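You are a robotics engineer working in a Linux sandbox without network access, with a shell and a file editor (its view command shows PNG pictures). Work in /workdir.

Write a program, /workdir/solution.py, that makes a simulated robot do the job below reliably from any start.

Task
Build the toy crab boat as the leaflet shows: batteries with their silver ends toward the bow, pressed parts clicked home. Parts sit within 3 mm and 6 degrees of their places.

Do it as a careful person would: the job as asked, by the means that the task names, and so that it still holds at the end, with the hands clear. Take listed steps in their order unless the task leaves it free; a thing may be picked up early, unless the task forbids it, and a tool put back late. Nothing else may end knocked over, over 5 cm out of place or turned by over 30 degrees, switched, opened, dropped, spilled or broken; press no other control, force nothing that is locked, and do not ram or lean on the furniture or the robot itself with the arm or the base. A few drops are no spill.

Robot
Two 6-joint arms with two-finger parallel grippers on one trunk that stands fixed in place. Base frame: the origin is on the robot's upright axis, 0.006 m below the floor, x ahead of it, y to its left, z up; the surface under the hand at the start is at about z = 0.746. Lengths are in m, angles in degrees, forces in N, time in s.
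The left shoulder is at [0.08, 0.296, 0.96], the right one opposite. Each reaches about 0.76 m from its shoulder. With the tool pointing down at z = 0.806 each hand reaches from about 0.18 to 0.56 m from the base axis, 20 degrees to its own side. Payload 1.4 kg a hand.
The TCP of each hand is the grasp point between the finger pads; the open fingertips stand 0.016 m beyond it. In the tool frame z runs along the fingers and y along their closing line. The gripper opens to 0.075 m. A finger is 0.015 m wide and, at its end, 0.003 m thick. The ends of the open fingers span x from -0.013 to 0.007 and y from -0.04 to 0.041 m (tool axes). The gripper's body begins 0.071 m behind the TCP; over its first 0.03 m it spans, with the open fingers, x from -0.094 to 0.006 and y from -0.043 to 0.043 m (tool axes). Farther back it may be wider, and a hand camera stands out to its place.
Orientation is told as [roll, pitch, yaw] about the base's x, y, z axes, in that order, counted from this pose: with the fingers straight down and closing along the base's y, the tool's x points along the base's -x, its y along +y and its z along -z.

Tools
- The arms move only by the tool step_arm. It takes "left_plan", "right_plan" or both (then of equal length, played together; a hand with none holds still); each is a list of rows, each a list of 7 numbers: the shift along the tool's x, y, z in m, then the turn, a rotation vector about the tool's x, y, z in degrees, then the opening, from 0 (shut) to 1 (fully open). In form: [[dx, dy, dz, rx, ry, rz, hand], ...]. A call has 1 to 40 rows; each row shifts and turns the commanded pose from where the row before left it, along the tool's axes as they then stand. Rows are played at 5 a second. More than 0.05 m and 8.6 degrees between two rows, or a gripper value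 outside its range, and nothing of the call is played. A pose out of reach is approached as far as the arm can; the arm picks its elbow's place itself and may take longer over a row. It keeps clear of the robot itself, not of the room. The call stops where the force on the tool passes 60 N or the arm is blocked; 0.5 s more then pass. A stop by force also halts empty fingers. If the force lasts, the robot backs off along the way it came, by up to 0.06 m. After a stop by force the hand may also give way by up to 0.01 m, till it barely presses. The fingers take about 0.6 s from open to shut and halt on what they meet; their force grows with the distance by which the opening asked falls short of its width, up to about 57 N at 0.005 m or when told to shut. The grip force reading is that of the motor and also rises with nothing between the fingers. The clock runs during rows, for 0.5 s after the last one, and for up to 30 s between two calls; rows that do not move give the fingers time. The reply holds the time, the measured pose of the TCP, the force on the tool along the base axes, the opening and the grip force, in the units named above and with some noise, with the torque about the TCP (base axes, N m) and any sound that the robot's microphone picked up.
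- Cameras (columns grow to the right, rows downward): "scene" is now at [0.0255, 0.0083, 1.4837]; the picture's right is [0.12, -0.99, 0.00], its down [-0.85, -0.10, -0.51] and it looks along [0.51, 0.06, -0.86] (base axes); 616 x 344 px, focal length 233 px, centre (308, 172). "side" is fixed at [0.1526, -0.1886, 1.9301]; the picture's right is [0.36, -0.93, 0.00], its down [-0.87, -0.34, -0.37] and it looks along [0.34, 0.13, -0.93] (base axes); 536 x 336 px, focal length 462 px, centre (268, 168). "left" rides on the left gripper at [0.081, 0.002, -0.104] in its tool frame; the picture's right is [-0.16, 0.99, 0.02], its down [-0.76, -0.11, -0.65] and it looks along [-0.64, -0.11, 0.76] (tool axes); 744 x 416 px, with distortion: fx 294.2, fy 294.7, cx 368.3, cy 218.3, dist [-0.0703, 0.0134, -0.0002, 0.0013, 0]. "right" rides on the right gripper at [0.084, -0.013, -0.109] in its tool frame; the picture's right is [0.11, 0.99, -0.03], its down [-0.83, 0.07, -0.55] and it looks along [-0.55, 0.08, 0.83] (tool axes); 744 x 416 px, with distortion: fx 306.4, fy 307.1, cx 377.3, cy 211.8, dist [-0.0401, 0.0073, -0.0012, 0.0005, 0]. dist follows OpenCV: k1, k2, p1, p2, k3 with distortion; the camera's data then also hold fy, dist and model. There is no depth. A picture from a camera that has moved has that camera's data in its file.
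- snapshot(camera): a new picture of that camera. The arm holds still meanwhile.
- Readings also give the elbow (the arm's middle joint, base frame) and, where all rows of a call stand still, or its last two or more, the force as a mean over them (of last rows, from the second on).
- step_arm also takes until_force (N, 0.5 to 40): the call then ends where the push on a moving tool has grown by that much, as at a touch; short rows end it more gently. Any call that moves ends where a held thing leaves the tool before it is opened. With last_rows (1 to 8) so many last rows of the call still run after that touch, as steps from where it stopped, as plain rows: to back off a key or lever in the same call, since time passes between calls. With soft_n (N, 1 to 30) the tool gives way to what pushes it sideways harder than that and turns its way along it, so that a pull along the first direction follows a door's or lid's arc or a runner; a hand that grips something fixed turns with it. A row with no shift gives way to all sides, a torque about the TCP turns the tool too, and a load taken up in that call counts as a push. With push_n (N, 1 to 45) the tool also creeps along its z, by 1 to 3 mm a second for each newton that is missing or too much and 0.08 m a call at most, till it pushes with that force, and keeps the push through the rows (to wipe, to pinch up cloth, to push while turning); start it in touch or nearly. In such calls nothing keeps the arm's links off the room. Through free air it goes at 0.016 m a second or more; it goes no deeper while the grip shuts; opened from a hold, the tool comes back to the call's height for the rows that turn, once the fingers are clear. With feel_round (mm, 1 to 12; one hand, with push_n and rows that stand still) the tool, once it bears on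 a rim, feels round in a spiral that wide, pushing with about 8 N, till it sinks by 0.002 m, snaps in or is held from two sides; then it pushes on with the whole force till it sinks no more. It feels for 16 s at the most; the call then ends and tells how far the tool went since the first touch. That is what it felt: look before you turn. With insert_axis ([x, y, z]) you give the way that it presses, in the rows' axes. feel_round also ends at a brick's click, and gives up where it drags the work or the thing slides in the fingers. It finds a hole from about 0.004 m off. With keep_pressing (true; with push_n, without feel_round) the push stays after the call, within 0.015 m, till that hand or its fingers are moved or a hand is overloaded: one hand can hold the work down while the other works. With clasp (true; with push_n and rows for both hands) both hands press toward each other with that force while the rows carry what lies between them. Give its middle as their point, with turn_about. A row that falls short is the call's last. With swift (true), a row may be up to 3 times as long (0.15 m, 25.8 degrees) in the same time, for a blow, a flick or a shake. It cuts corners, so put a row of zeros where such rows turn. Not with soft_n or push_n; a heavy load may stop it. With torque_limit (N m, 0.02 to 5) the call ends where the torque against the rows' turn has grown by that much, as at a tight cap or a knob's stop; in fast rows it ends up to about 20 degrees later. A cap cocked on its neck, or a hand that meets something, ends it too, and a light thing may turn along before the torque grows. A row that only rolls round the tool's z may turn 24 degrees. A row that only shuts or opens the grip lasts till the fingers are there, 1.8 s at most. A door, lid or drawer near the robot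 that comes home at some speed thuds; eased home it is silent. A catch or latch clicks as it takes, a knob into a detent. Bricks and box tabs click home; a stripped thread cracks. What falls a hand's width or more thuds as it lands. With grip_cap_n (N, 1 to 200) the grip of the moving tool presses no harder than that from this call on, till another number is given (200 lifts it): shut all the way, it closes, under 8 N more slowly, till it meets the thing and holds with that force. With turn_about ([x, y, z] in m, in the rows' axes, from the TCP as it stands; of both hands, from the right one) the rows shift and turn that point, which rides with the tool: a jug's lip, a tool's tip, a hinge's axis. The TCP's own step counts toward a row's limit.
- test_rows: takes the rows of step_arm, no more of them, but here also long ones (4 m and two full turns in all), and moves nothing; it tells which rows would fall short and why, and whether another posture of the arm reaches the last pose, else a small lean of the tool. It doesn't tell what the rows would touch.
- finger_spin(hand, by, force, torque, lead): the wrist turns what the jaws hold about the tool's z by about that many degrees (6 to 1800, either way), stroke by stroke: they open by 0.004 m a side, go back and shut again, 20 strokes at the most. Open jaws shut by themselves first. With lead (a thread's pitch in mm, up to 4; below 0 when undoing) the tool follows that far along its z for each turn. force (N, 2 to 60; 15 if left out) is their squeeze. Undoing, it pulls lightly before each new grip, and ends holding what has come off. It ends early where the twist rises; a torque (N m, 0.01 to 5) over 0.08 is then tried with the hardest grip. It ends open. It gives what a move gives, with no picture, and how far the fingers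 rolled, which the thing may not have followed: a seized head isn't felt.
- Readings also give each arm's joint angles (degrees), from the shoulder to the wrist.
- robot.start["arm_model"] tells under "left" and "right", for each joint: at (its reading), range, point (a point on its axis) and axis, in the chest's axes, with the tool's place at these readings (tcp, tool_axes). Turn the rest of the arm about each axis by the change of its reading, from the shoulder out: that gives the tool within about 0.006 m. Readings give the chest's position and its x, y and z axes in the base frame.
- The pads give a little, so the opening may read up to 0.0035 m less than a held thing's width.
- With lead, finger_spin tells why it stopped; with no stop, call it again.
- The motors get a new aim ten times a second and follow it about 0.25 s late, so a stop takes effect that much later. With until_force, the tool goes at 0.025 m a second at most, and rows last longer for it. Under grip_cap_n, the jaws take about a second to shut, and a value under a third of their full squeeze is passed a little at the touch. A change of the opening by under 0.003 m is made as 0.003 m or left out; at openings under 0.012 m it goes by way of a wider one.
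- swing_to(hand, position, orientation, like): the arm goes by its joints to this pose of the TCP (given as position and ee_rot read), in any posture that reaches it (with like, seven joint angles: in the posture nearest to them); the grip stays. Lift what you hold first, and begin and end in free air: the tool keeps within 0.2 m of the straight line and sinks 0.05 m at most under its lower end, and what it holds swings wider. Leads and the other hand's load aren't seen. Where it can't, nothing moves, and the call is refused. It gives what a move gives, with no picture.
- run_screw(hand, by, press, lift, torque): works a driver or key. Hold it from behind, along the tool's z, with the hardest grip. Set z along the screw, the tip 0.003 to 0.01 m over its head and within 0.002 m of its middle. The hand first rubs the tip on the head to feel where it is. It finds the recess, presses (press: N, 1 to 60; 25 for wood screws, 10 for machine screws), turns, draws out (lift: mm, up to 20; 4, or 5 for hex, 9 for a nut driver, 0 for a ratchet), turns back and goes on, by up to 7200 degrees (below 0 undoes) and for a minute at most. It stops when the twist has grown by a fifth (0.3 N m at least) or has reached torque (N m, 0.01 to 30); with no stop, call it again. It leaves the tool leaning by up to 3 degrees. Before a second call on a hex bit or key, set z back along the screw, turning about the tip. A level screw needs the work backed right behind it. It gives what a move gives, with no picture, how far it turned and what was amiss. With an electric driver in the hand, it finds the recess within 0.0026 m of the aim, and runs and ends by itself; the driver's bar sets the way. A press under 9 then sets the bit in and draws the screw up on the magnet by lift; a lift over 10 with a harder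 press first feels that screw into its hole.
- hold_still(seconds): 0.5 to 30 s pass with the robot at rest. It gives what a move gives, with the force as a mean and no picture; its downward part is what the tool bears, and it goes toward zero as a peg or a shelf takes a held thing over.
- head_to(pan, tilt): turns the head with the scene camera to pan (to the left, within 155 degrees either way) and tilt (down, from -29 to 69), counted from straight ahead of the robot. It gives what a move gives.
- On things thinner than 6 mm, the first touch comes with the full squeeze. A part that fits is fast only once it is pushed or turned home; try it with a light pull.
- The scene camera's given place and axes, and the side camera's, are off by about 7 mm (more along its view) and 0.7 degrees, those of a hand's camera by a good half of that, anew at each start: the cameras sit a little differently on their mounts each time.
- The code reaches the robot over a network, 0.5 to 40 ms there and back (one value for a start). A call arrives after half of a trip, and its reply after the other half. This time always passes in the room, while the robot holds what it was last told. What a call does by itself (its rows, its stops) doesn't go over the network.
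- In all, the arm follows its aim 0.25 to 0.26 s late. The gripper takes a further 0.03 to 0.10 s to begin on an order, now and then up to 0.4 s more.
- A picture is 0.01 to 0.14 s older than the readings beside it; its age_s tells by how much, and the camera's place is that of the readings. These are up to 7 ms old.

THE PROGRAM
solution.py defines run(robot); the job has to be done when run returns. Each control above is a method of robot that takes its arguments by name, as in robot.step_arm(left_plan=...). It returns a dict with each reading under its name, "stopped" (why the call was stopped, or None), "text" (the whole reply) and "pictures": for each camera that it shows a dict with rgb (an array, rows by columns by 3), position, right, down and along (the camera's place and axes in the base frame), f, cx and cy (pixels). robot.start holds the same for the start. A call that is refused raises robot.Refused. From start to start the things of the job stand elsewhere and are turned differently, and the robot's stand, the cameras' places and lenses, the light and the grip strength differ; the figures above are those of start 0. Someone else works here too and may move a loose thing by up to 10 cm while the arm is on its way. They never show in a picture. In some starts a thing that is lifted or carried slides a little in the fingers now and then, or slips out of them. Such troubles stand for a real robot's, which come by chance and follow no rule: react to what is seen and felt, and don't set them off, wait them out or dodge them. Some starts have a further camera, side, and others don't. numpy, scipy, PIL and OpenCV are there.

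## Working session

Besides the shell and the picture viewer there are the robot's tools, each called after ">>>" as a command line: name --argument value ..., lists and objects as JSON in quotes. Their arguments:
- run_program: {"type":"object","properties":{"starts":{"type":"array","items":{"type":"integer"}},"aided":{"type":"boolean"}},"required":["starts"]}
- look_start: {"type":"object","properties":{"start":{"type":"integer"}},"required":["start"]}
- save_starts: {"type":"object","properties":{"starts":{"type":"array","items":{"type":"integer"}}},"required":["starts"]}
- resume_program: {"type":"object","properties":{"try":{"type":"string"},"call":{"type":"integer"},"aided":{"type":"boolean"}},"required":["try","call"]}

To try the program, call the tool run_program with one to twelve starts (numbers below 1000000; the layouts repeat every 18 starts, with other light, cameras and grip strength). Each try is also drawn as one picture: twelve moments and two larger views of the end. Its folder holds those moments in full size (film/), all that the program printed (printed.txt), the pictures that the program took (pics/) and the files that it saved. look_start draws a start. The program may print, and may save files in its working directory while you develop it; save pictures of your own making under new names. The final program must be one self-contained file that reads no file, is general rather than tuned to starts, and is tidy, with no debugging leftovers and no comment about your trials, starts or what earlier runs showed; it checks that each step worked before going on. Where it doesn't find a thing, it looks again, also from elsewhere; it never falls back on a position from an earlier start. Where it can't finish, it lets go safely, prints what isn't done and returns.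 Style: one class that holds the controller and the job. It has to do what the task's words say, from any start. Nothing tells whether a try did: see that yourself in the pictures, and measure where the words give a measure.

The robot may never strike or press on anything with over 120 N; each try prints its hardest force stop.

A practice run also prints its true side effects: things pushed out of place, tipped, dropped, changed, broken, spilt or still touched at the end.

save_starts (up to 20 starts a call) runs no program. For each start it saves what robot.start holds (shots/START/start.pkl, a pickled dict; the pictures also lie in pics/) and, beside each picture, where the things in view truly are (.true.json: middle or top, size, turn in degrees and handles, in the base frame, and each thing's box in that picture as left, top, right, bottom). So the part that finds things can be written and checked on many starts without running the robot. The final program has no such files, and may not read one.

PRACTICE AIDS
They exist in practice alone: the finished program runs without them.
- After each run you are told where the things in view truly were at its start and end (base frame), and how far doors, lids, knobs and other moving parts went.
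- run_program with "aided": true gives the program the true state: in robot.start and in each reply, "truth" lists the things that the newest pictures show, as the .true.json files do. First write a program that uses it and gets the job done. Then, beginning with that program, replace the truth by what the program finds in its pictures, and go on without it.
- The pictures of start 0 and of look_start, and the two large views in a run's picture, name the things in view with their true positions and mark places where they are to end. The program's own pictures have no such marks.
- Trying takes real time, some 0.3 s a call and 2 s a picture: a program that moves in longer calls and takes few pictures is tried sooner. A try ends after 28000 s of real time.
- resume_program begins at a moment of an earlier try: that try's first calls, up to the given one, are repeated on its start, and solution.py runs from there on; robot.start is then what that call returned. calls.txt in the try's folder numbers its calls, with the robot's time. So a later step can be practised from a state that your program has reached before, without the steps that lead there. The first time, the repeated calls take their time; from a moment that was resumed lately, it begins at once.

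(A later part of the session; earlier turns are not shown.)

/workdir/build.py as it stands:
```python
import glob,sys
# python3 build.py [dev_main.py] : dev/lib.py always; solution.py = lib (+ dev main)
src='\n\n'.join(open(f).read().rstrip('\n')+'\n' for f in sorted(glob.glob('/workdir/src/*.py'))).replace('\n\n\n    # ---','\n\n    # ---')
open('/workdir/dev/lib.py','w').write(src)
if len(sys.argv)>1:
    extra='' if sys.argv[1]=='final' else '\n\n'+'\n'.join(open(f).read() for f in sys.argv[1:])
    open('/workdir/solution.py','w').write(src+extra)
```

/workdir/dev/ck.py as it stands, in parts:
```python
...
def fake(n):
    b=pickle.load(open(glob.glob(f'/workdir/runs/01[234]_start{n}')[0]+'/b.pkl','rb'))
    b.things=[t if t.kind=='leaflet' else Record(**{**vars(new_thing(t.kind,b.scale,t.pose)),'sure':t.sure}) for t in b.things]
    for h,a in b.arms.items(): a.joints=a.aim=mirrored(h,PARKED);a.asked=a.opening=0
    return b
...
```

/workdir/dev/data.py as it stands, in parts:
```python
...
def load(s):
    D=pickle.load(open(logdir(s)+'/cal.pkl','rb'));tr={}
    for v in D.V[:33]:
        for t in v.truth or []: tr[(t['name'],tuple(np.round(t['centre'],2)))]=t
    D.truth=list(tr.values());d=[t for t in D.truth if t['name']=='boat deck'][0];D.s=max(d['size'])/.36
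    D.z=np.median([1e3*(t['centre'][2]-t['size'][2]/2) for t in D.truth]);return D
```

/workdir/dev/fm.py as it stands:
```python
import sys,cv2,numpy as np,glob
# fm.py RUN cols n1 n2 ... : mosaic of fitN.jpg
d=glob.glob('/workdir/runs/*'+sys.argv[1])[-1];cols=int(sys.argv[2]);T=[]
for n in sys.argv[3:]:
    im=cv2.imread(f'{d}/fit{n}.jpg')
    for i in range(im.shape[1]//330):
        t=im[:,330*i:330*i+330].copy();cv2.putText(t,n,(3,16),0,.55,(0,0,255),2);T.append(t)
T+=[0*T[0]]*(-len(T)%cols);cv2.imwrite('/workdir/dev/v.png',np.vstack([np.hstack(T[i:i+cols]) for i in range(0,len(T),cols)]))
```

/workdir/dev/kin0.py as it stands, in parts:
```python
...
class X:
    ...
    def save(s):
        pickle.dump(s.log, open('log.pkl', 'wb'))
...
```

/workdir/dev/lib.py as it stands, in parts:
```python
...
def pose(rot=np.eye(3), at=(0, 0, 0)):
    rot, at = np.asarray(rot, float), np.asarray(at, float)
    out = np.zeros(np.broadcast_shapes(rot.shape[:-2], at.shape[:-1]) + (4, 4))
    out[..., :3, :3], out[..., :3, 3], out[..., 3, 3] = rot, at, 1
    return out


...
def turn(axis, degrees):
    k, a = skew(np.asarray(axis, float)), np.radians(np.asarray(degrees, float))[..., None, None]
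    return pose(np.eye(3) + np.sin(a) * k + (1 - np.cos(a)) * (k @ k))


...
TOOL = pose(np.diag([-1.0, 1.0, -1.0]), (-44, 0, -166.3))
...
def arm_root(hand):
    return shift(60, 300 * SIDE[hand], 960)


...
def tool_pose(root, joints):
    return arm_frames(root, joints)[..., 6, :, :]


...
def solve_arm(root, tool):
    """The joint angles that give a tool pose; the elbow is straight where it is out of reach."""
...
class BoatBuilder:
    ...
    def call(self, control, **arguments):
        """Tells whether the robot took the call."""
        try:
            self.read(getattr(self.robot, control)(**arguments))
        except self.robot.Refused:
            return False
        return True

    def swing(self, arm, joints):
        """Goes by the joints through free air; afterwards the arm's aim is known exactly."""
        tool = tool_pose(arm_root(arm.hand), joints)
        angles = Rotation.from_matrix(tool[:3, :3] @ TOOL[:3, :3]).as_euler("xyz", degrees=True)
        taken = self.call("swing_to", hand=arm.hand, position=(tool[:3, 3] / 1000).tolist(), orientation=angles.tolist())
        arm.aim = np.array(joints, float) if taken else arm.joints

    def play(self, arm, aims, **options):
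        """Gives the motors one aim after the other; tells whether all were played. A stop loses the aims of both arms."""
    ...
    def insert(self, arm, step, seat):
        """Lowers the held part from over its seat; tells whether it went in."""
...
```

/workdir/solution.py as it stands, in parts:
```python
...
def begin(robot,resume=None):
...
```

>>> run_program --starts '[14]' --aided true

```text
start 14: the program ran to its end; ended at 214 s after 244 calls; force stops 0; side effects: none; picture: runs/031_start14/film.png
truly, at the start (base frame, m): ballast bar middle [0.505, -0.33, 0.755], turned 43.0 degrees; toy creel middle [0.407, 0.25, 0.761], turned -125.0 degrees; toy creel middle [0.346, 0.171, 0.761], turned -41.0 degrees; fish hatch middle [0.569, -0.482, 0.758], turned 83.0 degrees; winch drum middle [0.606, 0.256, 0.759], turned -107.0 degrees; wheelhouse middle [0.769, -0.444, 0.769], turned 71.0 degrees; smoke stack middle [0.423, -0.4, 0.765], turned 73.0 degrees; boat mast middle [0.604, 0.446, 0.815], turned 121.0 degrees; life ring middle [0.644, -0.479, 0.752], turned -60.0 degrees; boat rudder middle [0.638, 0.113, 0.769], turned -82.0 degrees; battery middle [0.262, 0.088, 0.754], turned -7.0 degrees; battery middle [0.42, 0.143, 0.754], turned 30.0 degrees; boat motor middle [0.506, 0.444, 0.757], turned -114.0 degrees; boat deck middle [0.371, -0.185, 0.76], turned -86.0 degrees; cabin roof middle [0.377, 0.388, 0.759], turned 125.0 degrees; red side light middle [0.222, 0.285, 0.754], turned 62.0 degrees
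truly, at the end (base frame, m): ballast bar middle [0.505, -0.33, 0.755], turned 43.0 degrees; toy creel middle [0.407, 0.25, 0.761], turned -125.0 degrees; toy creel middle [0.346, 0.171, 0.761], turned -41.0 degrees; fish hatch middle [0.569, -0.482, 0.758], turned 83.0 degrees; winch drum middle [0.606, 0.256, 0.759], turned -107.0 degrees; wheelhouse middle [0.769, -0.444, 0.769], turned 71.0 degrees; smoke stack middle [0.423, -0.4, 0.765], turned 73.0 degrees; boat mast middle [0.604, 0.446, 0.815], turned 121.0 degrees; life ring middle [0.644, -0.479, 0.752], turned -60.0 degrees; boat rudder middle [0.638, 0.113, 0.769], turned -82.0 degrees; battery middle [0.262, 0.088, 0.754], turned -7.0 degrees; battery middle [0.42, 0.143, 0.754], turned 30.0 degrees; boat motor middle [0.506, 0.444, 0.757], turned -114.0 degrees; boat deck middle [0.371, -0.185, 0.76], turned -86.0 degrees; cabin roof middle [0.377, 0.388, 0.759], turned 125.0 degrees; red side light middle [0.222, 0.285, 0.754], turned 62.0 degrees
```

```bash
cd /workdir; cat > /tmp/p.py <<'EOF'
import sys;sys.path.insert(0,'/workdir/dev')
from ck import *
for m,D in enumerate(np.load('/workdir/runs/031_start14/D.npy').reshape(8,30,-1)):
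    if m%4==3: print('aim',*(10*D[:,2]).round().astype(int))
    print(m%4,'q',*(10*D[:,8]).round().astype(int));print('  F',*(D[:,12:15]@turn(Z,-20)[:3,0]).round().astype(int))
EOF
python3 /tmp/p.py
```

```text
0 q 1 1 1 1 1 1 1 1 1 1 1 1 1 1 1 1 1 1 1 1 1 1 1 1 1 1 1 1 1 1
  F -3 -3 -4 -3 -3 -3 -3 -3 -3 -4 -2 -4 -4 -3 -4 -3 -4 -3 -4 -4 -3 -3 -3 -3 -3 -3 -4 -2 -3 -3
1 q 1 1 1 1 1 1 1 1 1 1 1 1 1 1 1 1 1 1 1 1 1 1 1 1 1 1 1 1 1 1
  F -3 -4 -3 -3 -3 -4 -3 -3 -3 -3 -3 -3 -3 -4 -3 -4 -4 -3 -3 -3 -3 -3 -4 -4 -4 -3 -2 -3 -3 -3
2 q 1 1 1 1 1 1 1 1 1 1 1 1 1 1 1 1 1 1 1 1 1 1 1 1 1 1 1 1 1 1
  F -3 -3 -3 -3 -4 -3 -3 -3 -3 -2 -3 -3 -3 -3 -3 -3 -4 -3 -3 -3 -3 -3 -4 -4 -3 -3 -3 -3 -4 -3
aim 0 -2 -4 -6 -8 -10 -12 -14 -12 -10 -8 -6 -4 -2 0 2 4 6 8 10 12 14 12 10 8 6 4 2 0 -2
3 q 1 1 0 1 -8 -8 -12 -17 -17 -14 -15 0 1 0 1 1 7 9 8 8 11 11 12 12 11 11 1 2 0 0
  F -3 -6 -1 -5 -6 -6 -7 0 1 -2 2 3 -5 0 -4 -3 2 -2 -2 1 2 -1 -3 -5 -1 -3 -4 -7 -3 -7
0 q -3 -3 -3 -3 -3 -3 -3 -3 -3 -3 -3 -3 -3 -3 -3 -3 -3 -3 -3 -3 -3 -3 -3 -3 -3 -3 -3 -3 -3 -3
  F 0 1 1 0 2 1 1 0 0 0 1 1 0 0 0 1 0 0 0 1 1 0 -1 1 1 0 1 1 0 0
1 q -3 -3 -3 -3 -3 -3 -3 -3 -3 -3 -3 -3 -3 -3 -3 -3 -3 -3 -3 -3 -3 -3 -3 -3 -3 -3 -3 -3 -3 -3
  F 1 0 2 1 0 0 0 0 1 1 0 0 0 0 1 1 1 1 0 0 1 1 0 0 1 1 0 0 0 2
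2 q -3 -3 -3 -3 -3 -3 -3 -3 -3 -3 -3 -3 -3 -3 -3 -3 -3 -3 -3 -3 -3 -3 -3 -3 -3 -3 -3 -3 -3 -3
  F 0 1 0 1 1 1 0 1 0 1 0 0 1 0 0 1 0 0 1 1 0 0 1 0 0 0 1 1 1 1
aim 0 -2 -4 -6 -8 -10 -12 -14 -12 -10 -8 -6 -4 -2 0 2 4 6 8 10 12 14 12 10 8 6 4 2 0 -2
3 q -3 0 -25 -22 -20 -16 -23 -8 -8 8 -11 -6 3 9 10 12 3 8 10 19 19 21 21 10 10 9 8 -7 4 -6
  F 0 -6 -4 1 -2 2 1 -2 -1 4 4 4 -1 5 0 5 -3 5 4 5 3 2 -4 1 1 -4 -1 -5 -3 -4
```

```bash
cd /workdir; cat > /tmp/p.py <<'EOF'
import sys;sys.path.insert(0,'/workdir/dev')
from ck import *
np.set_printoptions(precision=2)
R=arm_root('left')
def rnd(q,dp,da):
    t=tool_pose(R,q);e=Rotation.from_matrix(t[:,:3,:3]@TOOL[:3,:3]).as_euler('xyz',degrees=True)
    return solve_arm(R,pose(Rotation.from_euler('xyz',np.round(e/da)*da,degrees=True).as_matrix()@TOOL[:3,:3],np.round(t[:,:3,3]/dp)*dp))
DD=np.load('/workdir/runs/030_start14/D.npy').reshape(3,50,-1)
for dp,da in((1e-6,1e-6),(1,1e-6),(1,.1),(1,1),(.1,.1),(1e-6,1),(2,.1),(.5,.1)):
    o=[]
    for D in DD:
        A=np.c_[rnd(D[:,:6],dp,da)-D[:,6:12],np.ones(50)];c=np.linalg.lstsq(A,D[:,12:18],rcond=None)[0];o.append((D[:,12:18]-A@c).std(0)[0])
    print(dp,da,np.array(o))
EOF
python3 /tmp/p.py
```

```text
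1e-06 1e-06 [2.47 2.63 2.11]
1 1e-06 [2.56 2.74 2.12]
1 0.1 [2.57 2.75 2.1 ]
1 1 [2.52 2.68 2.15]
0.1 0.1 [2.46 2.67 2.07]
1e-06 1 [2.52 2.65 2.14]
2 0.1 [2.5  2.69 2.06]
0.5 0.1 [2.5  2.6  2.11]
```

```bash
cd /workdir; cat > dev/m_t.py <<'EOF'
def run(robot):
    b=begin(robot);a=b.arms['left'];D=[];q=np.array([-20,50,46,58,14,46.]);b.play(a,[q]*4);e=np.eye(6)[0]
    for mode in range(9):
        b.swing(a,q)
        for i in range(24):
            k=i%2
            if mode==0: b.swing(a,q+.2*k*e)
            elif mode==1: b.play(a,[q+.2*k*e]*2)
            elif mode==2: b.play(a,[q+.2*e,q,q])
            elif mode==3: b.play(a,[q+.004*i*e]*2)
            elif mode==4: b.play(a,[q+.03*(abs(i-12)-6)*e]*2)
            elif mode==5: b.call('step_arm',left_plan=[[0,0,0,0,0,.4*(1-2*k),0],[0]*7])
            elif mode==6: b.play(a,[q+.2*k*e]*2,until_force=40)
            elif mode==7: b.play(a,np.linspace(a.aim,q+.2*k*e,11)[1:])
            elif mode==8: b.play(a,[q+.06*k*e]*2)
            D.append([*a.aim-q,*a.joints-q,*a.force,*b.reply['left_torque']])
    np.save('D.npy',D)
EOF
python3 build.py dev/m_base.py dev/m_t.py
```

```text
(no output)
```

>>> run_program --starts '[14]' --aided true

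```text
start 14: the program ran to its end; ended at 253 s after 228 calls; force stops 0; side effects: none; picture: runs/032_start14/film.png
truly, at the start (base frame, m): ballast bar middle [0.505, -0.33, 0.755], turned 43.0 degrees; toy creel middle [0.407, 0.25, 0.761], turned -125.0 degrees; toy creel middle [0.346, 0.171, 0.761], turned -41.0 degrees; fish hatch middle [0.569, -0.482, 0.758], turned 83.0 degrees; winch drum middle [0.606, 0.256, 0.759], turned -107.0 degrees; wheelhouse middle [0.769, -0.444, 0.769], turned 71.0 degrees; smoke stack middle [0.423, -0.4, 0.765], turned 73.0 degrees; boat mast middle [0.604, 0.446, 0.815], turned 121.0 degrees; life ring middle [0.644, -0.479, 0.752], turned -60.0 degrees; boat rudder middle [0.638, 0.113, 0.769], turned -82.0 degrees; battery middle [0.262, 0.088, 0.754], turned -7.0 degrees; battery middle [0.42, 0.143, 0.754], turned 30.0 degrees; boat motor middle [0.506, 0.444, 0.757], turned -114.0 degrees; boat deck middle [0.371, -0.185, 0.76], turned -86.0 degrees; cabin roof middle [0.377, 0.388, 0.759], turned 125.0 degrees; red side light middle [0.222, 0.285, 0.754], turned 62.0 degrees
truly, at the end (base frame, m): ballast bar middle [0.505, -0.33, 0.755], turned 43.0 degrees; toy creel middle [0.407, 0.25, 0.761], turned -125.0 degrees; toy creel middle [0.346, 0.171, 0.761], turned -41.0 degrees; fish hatch middle [0.569, -0.482, 0.758], turned 83.0 degrees; winch drum middle [0.606, 0.256, 0.759], turned -107.0 degrees; wheelhouse middle [0.769, -0.444, 0.769], turned 71.0 degrees; smoke stack middle [0.423, -0.4, 0.765], turned 73.0 degrees; boat mast middle [0.604, 0.446, 0.815], turned 121.0 degrees; life ring middle [0.644, -0.479, 0.752], turned -60.0 degrees; boat rudder middle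 [0.638, 0.113, 0.769], turned -82.0 degrees; battery middle [0.262, 0.088, 0.754], turned -7.0 degrees; battery middle [0.42, 0.143, 0.754], turned 30.0 degrees; boat motor middle [0.506, 0.444, 0.757], turned -114.0 degrees; boat deck middle [0.371, -0.185, 0.76], turned -86.0 degrees; cabin roof middle [0.377, 0.388, 0.759], turned 125.0 degrees; red side light middle [0.222, 0.285, 0.754], turned 62.0 degrees
```

```bash
cd /workdir; cat > /tmp/p.py <<'EOF'
import sys;sys.path.insert(0,'/workdir/dev')
from ck import *
for m,D in enumerate(np.load('/workdir/runs/032_start14/D.npy').reshape(9,24,-1)):
    print(m,'q',*(10*D[:,8]).round().astype(int));print('  F',*(D[:,12:15]@turn(Z,-20)[:3,0]).round().astype(int))
EOF
python3 /tmp/p.py
```

```text
0 q 4 4 4 3 3 3 3 3 3 3 3 3 3 3 3 3 3 3 3 3 3 3 3 3
  F -6 -5 -6 -5 -4 -3 -6 -4 -6 -5 -6 -3 -5 -3 -6 -4 -6 -3 -6 -3 -5 -4 -6 -4
1 q 3 3 3 3 3 3 3 3 3 3 3 3 3 3 3 3 3 3 3 3 3 3 3 3
  F -7 -3 -2 -4 -3 -4 -6 -5 -6 -5 -4 -4 -4 -5 -4 -5 -5 -5 -4 -6 -4 -4 -4 -5
2 q 3 3 3 3 3 3 3 3 3 3 3 3 3 3 3 2 2 2 2 2 2 2 2 2
  F -5 -6 -6 -4 -2 -1 -4 -5 -6 -6 -5 -5 -6 -5 -6 -7 -3 -3 -3 -4 -4 -2 -5 -3
3 q 2 2 2 2 2 2 2 2 2 2 2 2 2 2 2 2 2 2 2 2 2 2 2 2
  F -3 -4 -3 -4 -3 -4 -3 -3 -3 -3 -4 -3 -3 -4 -4 -3 -3 -4 -4 -3 -4 -3 -3 -4
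4 q 2 2 2 2 2 2 2 2 2 2 2 2 2 2 2 2 2 2 2 2 2 2 2 2
  F -2 -2 -2 -4 -3 -3 -3 -6 -6 -2 -1 -1 0 0 0 0 -1 -1 -1 0 0 -3 -4 -4
5 q 2 2 2 2 2 2 2 2 2 2 2 2 2 2 2 2 2 2 2 2 2 2 2 2
  F -3 -1 -4 -3 -2 -3 -2 -5 -4 -5 -5 -2 -1 -2 -2 -1 -1 -1 -1 -2 -2 -2 0 -1
6 q 2 2 2 2 2 2 2 2 2 2 2 2 2 2 2 2 2 2 2 2 2 2 2 2
  F -2 -4 -2 0 -3 -4 -3 0 -2 0 -3 0 -2 0 -3 -4 -3 -4 -3 -1 -3 0 -2 -2
7 q 2 2 2 2 2 2 2 2 2 2 2 2 2 2 2 2 2 2 2 2 2 2 2 2
  F -2 -4 -3 -4 -3 0 -1 -1 -3 -1 -2 -3 -1 0 -3 -1 -1 -3 -3 -1 -1 -1 -2 0
8 q 2 2 2 2 2 2 2 2 2 2 2 2 2 2 2 2 2 2 2 2 2 2 2 2
  F -2 -1 -1 -1 -2 -2 -2 -2 -2 -2 -1 -1 -2 -5 -2 -4 -5 -5 -5 -1 -2 -1 -1 -1
```

```bash
cd /workdir; grep -n -B8 -A12 "^def lean_of" src/20_camera.py | cut -d- -f2-; cat > /tmp/p.py <<'EOF'
import sys;sys.path.insert(0,'/workdir/dev')
from ck import *
np.set_printoptions(precision=2)
for n in (14,17,11): print(fake(n).arms['left'].faults[[1,2]].ravel())
EOF
python3 /tmp/p.py
```

```text
# their play, the camera's misplacement on its bracket, and the arm's on the trunk.
FAULT_MEAN = np.array([[0, 0, 0, 0, 0, 0], [0, .05, .03, .42, .95, .3], [-.18, -.07, -.045, -.08, -.045, -.08],
                       [0, 0, 0, 0, 0, 0], [0, 0, 0, 0, 0, 0]])
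FAULT_SPREAD = np.array([[1.2, 1.2, .8, .8, 2.2, 2], [.01, .025, .04, .12, .3, .1], [.04, .03, .03, .03, .03, .03],
                         [2.5, 2.5, 5, .008, .008, .008], [1.5, 1.5, 1.5, .002, .002, .002]])
WRIST_PLAY = np.array([0, 0, 0, .07, .11, 0])


61:def lean_of(joints, aim):
    """To which side, from -1 to 1, the motors pull on their joints."""
    return np.tanh((aim - joints) / 0.3)


def true_joints(joints, lean, faults):
    """Where the links stand when the motors read joints and lag their aim to the side given by lean."""
    torque = gravity_torque(arm_frames(np.eye(4), joints))
    return joints + faults[0] + faults[1] * torque + faults[2] * lean + WRIST_PLAY * np.tanh(torque / .03)


def finger_mask(views):
    """Leaves out what is dark in nearly all pictures of one hand's camera."""
[ 0.    0.06  0.02  0.46  0.82  0.3  -0.2  -0.08 -0.04 -0.07 -0.05 -0.06]
[ 0.    0.05  0.03  0.4   0.73  0.3  -0.18 -0.06 -0.04 -0.07 -0.04 -0.1 ]
[ 0.    0.04  0.04  0.43  0.64  0.3  -0.21 -0.06 -0.05 -0.07 -0.05 -0.08]
```

```bash
cd /workdir; dev/lg 029_start17 696 740 | cut -c1-170; python3 dev/fm.py 029_start17 4 $(ls runs/029_start17 | grep -o '^fit[0-9]*.jpg' | tr -dc '0-9\n' | sort -n | sed -n '1,3p;$p') 653 702 $(ls runs/029_start17 | grep -o '^fit7[12][0-9].jpg' | tr -dc '0-9\n' | sed -n '1p;3p')
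```

```text
696 search 14 2 0.62
696 locate True [651.5 16.7 7.2] up[0 0 1] hd124
700 locate True [651.6 16 7] up[0 -0 1] hd124
700 pick drum [691.4 136.7 10.8] up[0 -0 1] hd-5 left c27 w18 op[24 25] tilt 30>5 to[336.1 132 11.1]
702 refit [5] [130] mv [0.2 1.5 0] 5.3 c
702 noappr
702 picked False op 23.9 0.0
706 search 14 2 0.45
706 locate True [676.7 152.9 11.7] up[-0 0 1] hd156
711 locate True [651.6 16.2 7.6] up[0 0 1] hd124
711 pick drum [676.7 152.9 11.7] up[-0 0 1] hd156 left c21 w18 op[24 25] tilt 32>5 to[340.5 125.6 11.1]
713 refit [52] [126] mv [-0.3 0.8 0.2] 0.4 c
720 settle 5 2.1
725 settle 5 1.9
727 picked True op 17.2 36.4
729 refit [59] [97] mv [-0.7 -0.8 -0.7] 0.1 c
729 refit [48] [100] mv [-2.4 -2.1 2.2] 6.2 c
729 slid True 2 [1.3 0.1]
734 ===== battery False
734 LEFT 1
```

View /workdir/dev/v.png

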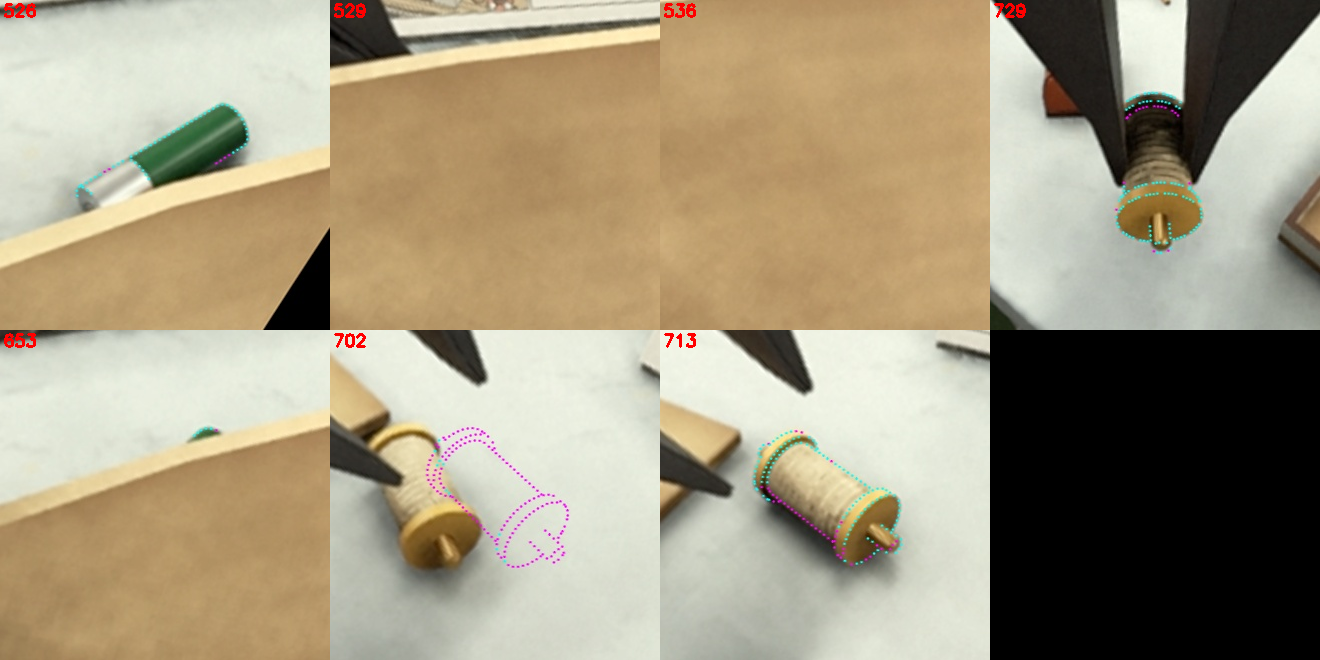

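```bash
cd /workdir; wc -l src/*.py; cat src/00_head.py src/10_arm.py src/60_control.py
```

```text
   103 src/00_head.py
   106 src/10_arm.py
   174 src/20_camera.py
   126 src/30_mesh.py
   211 src/35_shapes.py
    29 src/37_robot.py
   173 src/40_edges.py
   302 src/45_find.py
   421 src/50_plan.py
   153 src/60_control.py
   107 src/62_look.py
    96 src/63_survey.py
   266 src/64_handle.py
   182 src/66_job.py
  2449 total
"""Builds the toy crab boat as its leaflet shows.

Lengths are in millimetres and angles in degrees, except where the robot is spoken to.
A pose is a 4 x 4 matrix; most helpers also take stacks of poses.
"""
import itertools
import re
from types import SimpleNamespace as Record

import cv2
import numpy as np
from scipy import ndimage, sparse
from scipy.linalg import block_diag
from scipy.sparse.csgraph import connected_components
from scipy.spatial import ConvexHull, cKDTree
from scipy.spatial.transform import Rotation

X, Y, Z = np.eye(3)


# ---------------------------------------------------------------- poses

def pose(rot=np.eye(3), at=(0, 0, 0)):
    rot, at = np.asarray(rot, float), np.asarray(at, float)
    out = np.zeros(np.broadcast_shapes(rot.shape[:-2], at.shape[:-1]) + (4, 4))
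    out[..., :3, :3], out[..., :3, 3], out[..., 3, 3] = rot, at, 1
    return out


def shift(x=0.0, y=0.0, z=0.0):
    return pose(at=np.stack(np.broadcast_arrays(x, y, z), -1))


def skew(v):
    out = np.zeros(np.shape(v)[:-1] + (3, 3))
    out[..., 0, 1], out[..., 0, 2], out[..., 1, 2] = -v[..., 2], v[..., 1], -v[..., 0]
    return out - out.swapaxes(-1, -2)


def turn(axis, degrees):
    k, a = skew(np.asarray(axis, float)), np.radians(np.asarray(degrees, float))[..., None, None]
    return pose(np.eye(3) + np.sin(a) * k + (1 - np.cos(a)) * (k @ k))


def inverse(t):
    rot = t[..., :3, :3].swapaxes(-1, -2)
    return pose(rot, -(rot @ t[..., :3, 3:])[..., 0])


def carry(t, points):
    """Points (n x 3, or a single one) as each of the poses places them."""
    points = np.asarray(points, float)
    if points.ndim == 1:
        return t[..., :3, :3] @ points + t[..., :3, 3]
    return points @ t[..., :3, :3].swapaxes(-1, -2) + t[..., None, :3, 3]


def nudge(six):
    """The pose of a shift and a rotation vector (radians)."""
    six = np.asarray(six, float)
    return pose(Rotation.from_rotvec(six[..., 3:]).as_matrix(), six[..., :3])


def six_of(t):
    """The inverse of nudge."""
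    spin = Rotation.from_matrix(t[..., :3, :3].reshape(-1, 3, 3)).as_rotvec()
    return np.concatenate([t[..., :3, 3], spin.reshape(t.shape[:-2] + (3,))], -1)


def length(v):
    return np.sqrt(np.einsum("...i,...i", v, v))


def unit(v):
    v = np.asarray(v, float)
    return v / np.maximum(length(v), 1e-12)[..., None]


def dot(a, b):
    return np.einsum("...i,...i", a, b)


def angle(a, b):
    return np.degrees(np.arccos(np.clip(dot(unit(a), unit(b)), -1, 1)))


def apart(a, b):
    """Distance and angle between poses."""
    trace = np.einsum("...ij,...ij", a[..., :3, :3], b[..., :3, :3])
    return length(a[..., :3, 3] - b[..., :3, 3]), np.degrees(np.arccos(np.clip((trace - 1) / 2, -1, 1)))


def heading(v):
    return np.degrees(np.arctan2(v[..., 1], v[..., 0]))


def among(thing, group):
    return any(thing is one for one in group)


def pairs(a, b):
    """Every product of a pose of the first stack with one of the second."""
    return (np.reshape(a, (-1, 1, 4, 4)) @ np.reshape(b, (1, -1, 4, 4))).reshape(-1, 4, 4)
# ---------------------------------------------------------------- the arms

SIDE = {"left": 1, "right": -1}
JOINT_AXES = np.array([Z, Y, Y, Y, X, Z])
JOINT_ZEROS = (0, 0, -90, -90, 0, 0)
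LINKS = ((0, 0, 0), (20, 0, 0), (0, 0, 264), (245, 0, 60), (0, 0, -74), (0, 0, 0))
TOOL = pose(np.diag([-1.0, 1.0, -1.0]), (-44, 0, -166.3))
JOINT_LOW = np.array([-110, -60, 26, -86, -84, -116])
JOINT_HIGH = np.array([110, 115, 168, 86, 84, 116])
STIFFNESS = np.radians([80, 80, 80, 10, 10, 10])  # N m for a degree
MOST_LEAD = 240  # an arm that falls farther short of its aim is stopped as blocked
FRICTION = np.array([[.37, .47, .34, .64, .62, .58], [0, .098, .13, .5, .8, 0], [0, -.02, -.03, 0, -.3, 0]])


def arm_root(hand):
    return shift(60, 300 * SIDE[hand], 960)


def mirrored(hand, joints):
    """A posture of the left arm, for either arm."""
    s = SIDE[hand]
    return np.asarray(joints, float) * [s, 1, 1, 1, s, s]


def arm_frames(root, joints):
    """Poses of the six joints and, last, of the tool."""
    joints = np.asarray(joints, float)
    frame, frames = root, []
    for j in range(6):
        step = turn(JOINT_AXES[j], joints[..., j] + JOINT_ZEROS[j])
        step[..., :3, 3] = LINKS[j]
        frame = frame @ step
        frames.append(frame)
    return np.stack(frames + [frame @ TOOL], -3)


def tool_pose(root, joints):
    return arm_frames(root, joints)[..., 6, :, :]


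def joint_lines(frames):
    """A point on each joint's axis, and the axis."""
    return frames[..., :6, :3, 3], (frames[..., :6, :3, :3] @ JOINT_AXES[:, :, None])[..., 0]


def jacobian(frames, point):
    """Shift of a point and turn (radians) for a degree of each joint."""
    at, axes = joint_lines(frames)
    return np.radians(np.concatenate([np.cross(axes, point[..., None, :] - at), axes], -1)).swapaxes(-1, -2)


def gravity_torque(frames):
    """What the arm's own weight asks of each joint, in N m."""
    at, axes = joint_lines(frames)
    middles = [(at[..., j, :] + at[..., j + 1, :]) / 2 for j in (1, 2, 3, 4)]
    middles.append(carry(frames[..., 5, :, :], (0, 0, -70)))
    torque = np.zeros(at.shape[:-1])
    for link, (mass, middle) in enumerate(zip((1.4, 1.0, 0.45, 0.4, 0.6), middles), 1):
        torque += dot(np.cross(middle[..., None, :] - at, -0.0098 * mass * Z), axes) * (np.arange(6) <= link)
    return torque


def friction_lead(joints, way):
    """How far the motors' aim has to be ahead of joints that are to slide this way (1, 0 or -1 for each)."""
    torque = gravity_torque(arm_frames(np.eye(4), joints))
    return way * (FRICTION[0] + FRICTION[1] * abs(torque)) + FRICTION[2] * torque


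def solve_arm(root, tool):
    """The joint angles that give a tool pose; the elbow is straight where it is out of reach."""
    tool = inverse(root) @ tool
    x, z = tool[..., :3, 0], tool[..., :3, 2]
    wrist = tool[..., :3, 3] - 166.3 * z - 44 * x
    yaw = np.arctan2(wrist[..., 1], wrist[..., 0])
    c, s = np.cos(yaw), np.sin(yaw)
    pitch = np.arctan2(-z[..., 0] * c - z[..., 1] * s, -z[..., 2])
    roll = np.arcsin(np.clip(z[..., 1] * c - z[..., 0] * s, -1, 1))
    out = length(wrist[..., :2]) + 74 * np.sin(pitch) - 20
    up = wrist[..., 2] + 74 * np.cos(pitch)
    upper, fore = 264, np.hypot(245, 60)
    bend = np.arccos(np.clip((out ** 2 + up ** 2 - upper ** 2 - fore ** 2) / (2 * upper * fore), -1, 1))
    shoulder = np.arctan2(out, up) - np.arctan2(fore * np.sin(bend), upper + fore * np.cos(bend))
    elbow = bend + np.arctan2(60, 245)
    ahead = np.stack([np.cos(pitch) * c, np.cos(pitch) * s, -np.sin(pitch)], -1)
    spin = np.arctan2(dot(x, np.cross(z, ahead)), -dot(x, ahead))
    return np.degrees(np.stack([yaw, shoulder, elbow, pitch - shoulder - elbow + np.pi, roll, spin], -1))


def joint_room(joints):
    """How far the tightest joint is from its limit."""
    return np.minimum(joints - JOINT_LOW, JOINT_HIGH - joints).min(-1)


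def reach_doubt(joints):
    """How unsure the readings are of the reach of a nearly straight arm."""
    return 0.35 * np.maximum(47 - joints[..., 2], 0)


def in_steps(postures, far, turned):
    """The way from the first posture through the others, in steps that shift and turn the tool by at most so much."""
    way = []
    for one, two in zip(postures, postures[1:]):
        tools = tool_pose(np.eye(4), np.linspace(one, two, 9))
        shifts, turns = apart(tools[:-1], tools[1:])
        way.append(np.linspace(one, two, int(8 * max(shifts.max() / far, turns.max() / turned)) + 2)[1:])
    return np.vstack(way)
# ---------------------------------------------------------------- the controller and the job

PARKED = (40, -10, 90, 70, 0, 0)
FULL_OPENING = 75
PROBES = [(0, 0), (0, 0), (0.8, 0), (-0.4, 0.7), (-0.4, -0.7), (-1.5, 0), (0.8, 1.3), (0.8, -1.3)]
SWINGS = [side * way for way in range(12, 90, 14) for side in (1, -1)]
SURVEY = [(45, 20, 100, 80, -35, 55), (10, 40, 60, 75, -40, 85), (40, -5, 105, 70, -30, 105), (10, 10, 110, 50, -35, 105),
          (-45, 20, 85, 80, 35, 100), (-30, 15, 115, -10, 30, 105), (-25, 25, 90, 0, -5, 55), (-45, 30, 65, 80, 0, 10),
          (-15, 25, 95, 80, 40, -55), (-50, 10, 115, 60, 45, -85), (-30, -5, 130, 30, 45, -95), (15, -15, 130, 35, 30, -110),
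          (15, 35, 80, 50, 40, -105), (15, 45, 55, 70, 30, -110), (-25, 40, 40, 80, -10, -80), (10, 35, 60, 80, 0, 0)]


class BoatBuilder:
    """Surveys the table, then fetches and fits the parts in the leaflet's order."""

    def __init__(self, robot):
        self.robot, self.rng = robot, np.random.default_rng(0)
        self.arms = {hand: Record(hand=hand, faults=FAULT_MEAN, asked=FULL_OPENING, held=None, grasp=None)
                     for hand in SIDE}
        self.trunk, self.things = Record(mesh=TRUNK_MESH, pose=np.eye(4)), []
        self.top, self.scale, self.clicks = None, 1.0, 0
        self.read(robot.start)
        for arm in self.arms.values():
            arm.aim, arm.extra_lead = arm.joints, np.zeros((2, 6))
            arm.lens = new_view(robot.start["pictures"][arm.hand])

    # ------------------------------------------------------------ talking to the robot

    def read(self, reply):
        """Takes in a reply; the tool's pose sharpens the rounded joint angles."""
        self.reply = reply
        self.clicks += len(re.findall(r"heard:.*(?:click|snap)", reply["text"]))
        for hand, arm in self.arms.items():
            given, side = np.array(reply[hand + "_joint angles"]), SIDE[hand]
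            joints = (given[[0, 1, 3, 4, 5, 6]] - (0, 0, 0, 0, 90, 0)) * (-side, 1, 1, 1, side, side)
            rot = Rotation.from_euler("xyz", reply[hand + "_ee_rot"], degrees=True).as_matrix() @ TOOL[:3, :3]
            frames = arm_frames(arm_root(hand), joints)
            off = np.r_[1000 * np.array(reply[hand + "_position"]) - frames[6, :3, 3],
                        six_of(pose(rot) @ inverse(frames[6]))[3:]]
            weight = np.repeat([1, 57], 3)
            rows = jacobian(frames, frames[6, :3, 3]) * weight[:, None]
            arm.joints = joints + np.linalg.solve(rows.T @ rows + np.eye(6), rows.T @ (off * weight))
            arm.opening, arm.squeeze = 1000 * reply[hand + "_opening"], reply[hand + "_grasp_force"]
            arm.force = np.array(reply[hand + "_contact_force"])

    def call(self, control, **arguments):
        """Tells whether the robot took the call."""
        try:
            self.read(getattr(self.robot, control)(**arguments))
        except self.robot.Refused:
            return False
        return True

    def swing(self, arm, joints):
        """Goes by the joints through free air; afterwards the arm's aim is known exactly."""
        tool = tool_pose(arm_root(arm.hand), joints)
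        angles = Rotation.from_matrix(tool[:3, :3] @ TOOL[:3, :3]).as_euler("xyz", degrees=True)
        taken = self.call("swing_to", hand=arm.hand, position=(tool[:3, 3] / 1000).tolist(), orientation=angles.tolist())
        arm.aim = np.array(joints, float) if taken else arm.joints

    def play(self, arm, aims, **options):
        """Gives the motors one aim after the other; tells whether all were played. A stop loses the aims of both arms."""
        aims = in_steps(np.vstack([arm.aim, aims]), 45, 8)
        for first in range(0, len(aims), 40):
            chunk = np.vstack([arm.aim, aims[first:first + 40]])
            tools = tool_pose(arm_root(arm.hand), chunk)
            steps = six_of(inverse(tools[:-1]) @ tools[1:])
            rows = np.c_[steps[:, :3] / 1000, np.degrees(steps[:, 3:]), np.full(len(steps), arm.asked / FULL_OPENING)]
            if not self.call("step_arm", **{arm.hand + "_plan": rows.tolist()}, **options):
                return False
            arm.aim = chunk[-1]
            if self.reply["stopped"] or "out of reach" in self.reply["text"]:
                for one in (arm, self.other(arm)):
                    self.swing(one, np.clip(one.joints, JOINT_LOW, JOINT_HIGH))
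                return False
        return True

    # ------------------------------------------------------------ moving

    def other(self, arm):
        return next(one for one in self.arms.values() if one is not arm)

    def posture(self, arm):
        """Where the arm's links truly stand."""
        return true_joints(arm.joints, lean_of(arm.joints, arm.aim), arm.faults)

    def tool(self, arm):
        return tool_pose(arm.root, self.posture(arm))

    def aims_for(self, arm, postures, ways):
        """The aims that bring the links to postures, with the joints sliding the given ways."""
        joints = 2 * postures - true_joints(postures, 0.9 * ways, arm.faults)
        return joints + friction_lead(joints, ways)

    def glide(self, arm, postures, pace=40, **options):
        """Goes through postures at so many millimetres a row, leading each joint by its friction."""
        way = in_steps(np.vstack([self.posture(arm), postures]), pace / 8, min(pace / 5, 7) / 8)
        gone = np.arange(4, len(way) - 5, 8).tolist() + [max(len(way) - back, 0) for back in (4, 1, 1, 1)]
        way = np.vstack([self.posture(arm), way[gone]])
        ways, sliding = [], np.clip((arm.aim - arm.joints) / abs(friction_lead(arm.joints, 1)), -1, 1)
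        for change in np.diff(way, axis=0):
            sliding = np.clip(sliding + change / 0.15, -1, 1)
            ways.append(sliding)
        return self.play(arm, self.aims_for(arm, way[1:], np.array(ways)), **options)

    def slide(self, arm, tool, pace=12, **options):
        """Goes straight to a tool pose."""
        start = self.tool(arm)
        tools = start @ nudge(np.linspace(0, 1, 7)[1:, None] * six_of(inverse(start) @ tool))
        postures = np.clip(solve_arm(arm.root, tools), JOINT_LOW - 2 + arm.faults[0], JOINT_HIGH + 2 + arm.faults[0])
        return self.glide(arm, postures, pace, **options)

    def obstacles(self, arm, *without):
        """What an arm has to keep clear of."""
        return obstacles_of(self.others(arm.held, *without) + [self.trunk] + self.bodies_of(self.other(arm)))

    def bodies_of(self, arm, own=False):
        return arm_bodies(arm_frames(arm.root, self.posture(arm)), arm.opening, arm.mount, own)

    def scene(self):
        return [thing for thing in self.things if thing.pose is not None]

    def travel(self, arm, goal):
        """Goes round the obstacles to a posture; tells whether it got there."""
        way = find_way(arm, self.obstacles(arm), self.posture(arm), goal, max(arm.opening, arm.asked), self.rng)
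        return way is not None and self.glide(arm, np.repeat(way[1:], 8, 0)[:-7], 30 if arm.held else 40)

    def settle(self, arm, target, offset, allowed, tries=10):
        """Steps single joints till the tool's pose times offset is at target.

        allowed weighs the miss (shift and turn along the room's axes) so that a length of one is near enough.
        Joints stick and then jump, so the set of them is moved that is likeliest to end close."""
        least, noise = np.array([.15, .45, .25, .35, .1, .12]), np.array([.08, .2, .15, .17, .07, .09])
        for attempt in range(tries + 1):
            frames = arm_frames(arm.root, self.posture(arm))
            now = frames[6] @ offset
            miss = allowed @ np.r_[target[:3, 3] - now[:3, 3], six_of(target @ inverse(now))[3:]]
            if length(miss) < 1 + 0.06 * attempt or attempt == tries:
                return length(miss)
            effect = allowed @ jacobian(frames, now[:3, 3])
            moving = np.array(list(itertools.product((0, 1), repeat=6))[1:])
            steps = np.linalg.pinv(np.concatenate([effect * moving[:, None], np.tile(np.eye(6) / 4, (63, 1, 1))], 1))
            steps = moving * (steps[..., :len(miss)] @ miss)
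            steps = np.sign(steps) * np.maximum(abs(steps), least)
            cost = length(steps @ effect.T - miss) ** 2 + moving @ (length(effect.T) * noise) ** 2 / 3 + length(steps) ** 2 / 8
            change, before = steps[cost.argmin()], arm.joints
            way, side = np.sign(change), ((change > 0).astype(int), np.arange(6))
            lead, rest = friction_lead(before, way), friction_lead(before, 0)
            kept = np.clip(arm.aim - before, *(friction_lead(before, way) for way in (-0.75, 0.75)))
            aim = before + np.where(way, change + lead + way * arm.extra_lead[side], kept)
            self.play(arm, [before + np.where(way, (lead + rest) / 2, kept), aim, aim])
            short = way * (before + change - arm.joints)
            arm.extra_lead[side] = np.clip(arm.extra_lead[side] + 0.4 * np.clip(short, -0.4, 0.4), -0.4, 0.8)
```

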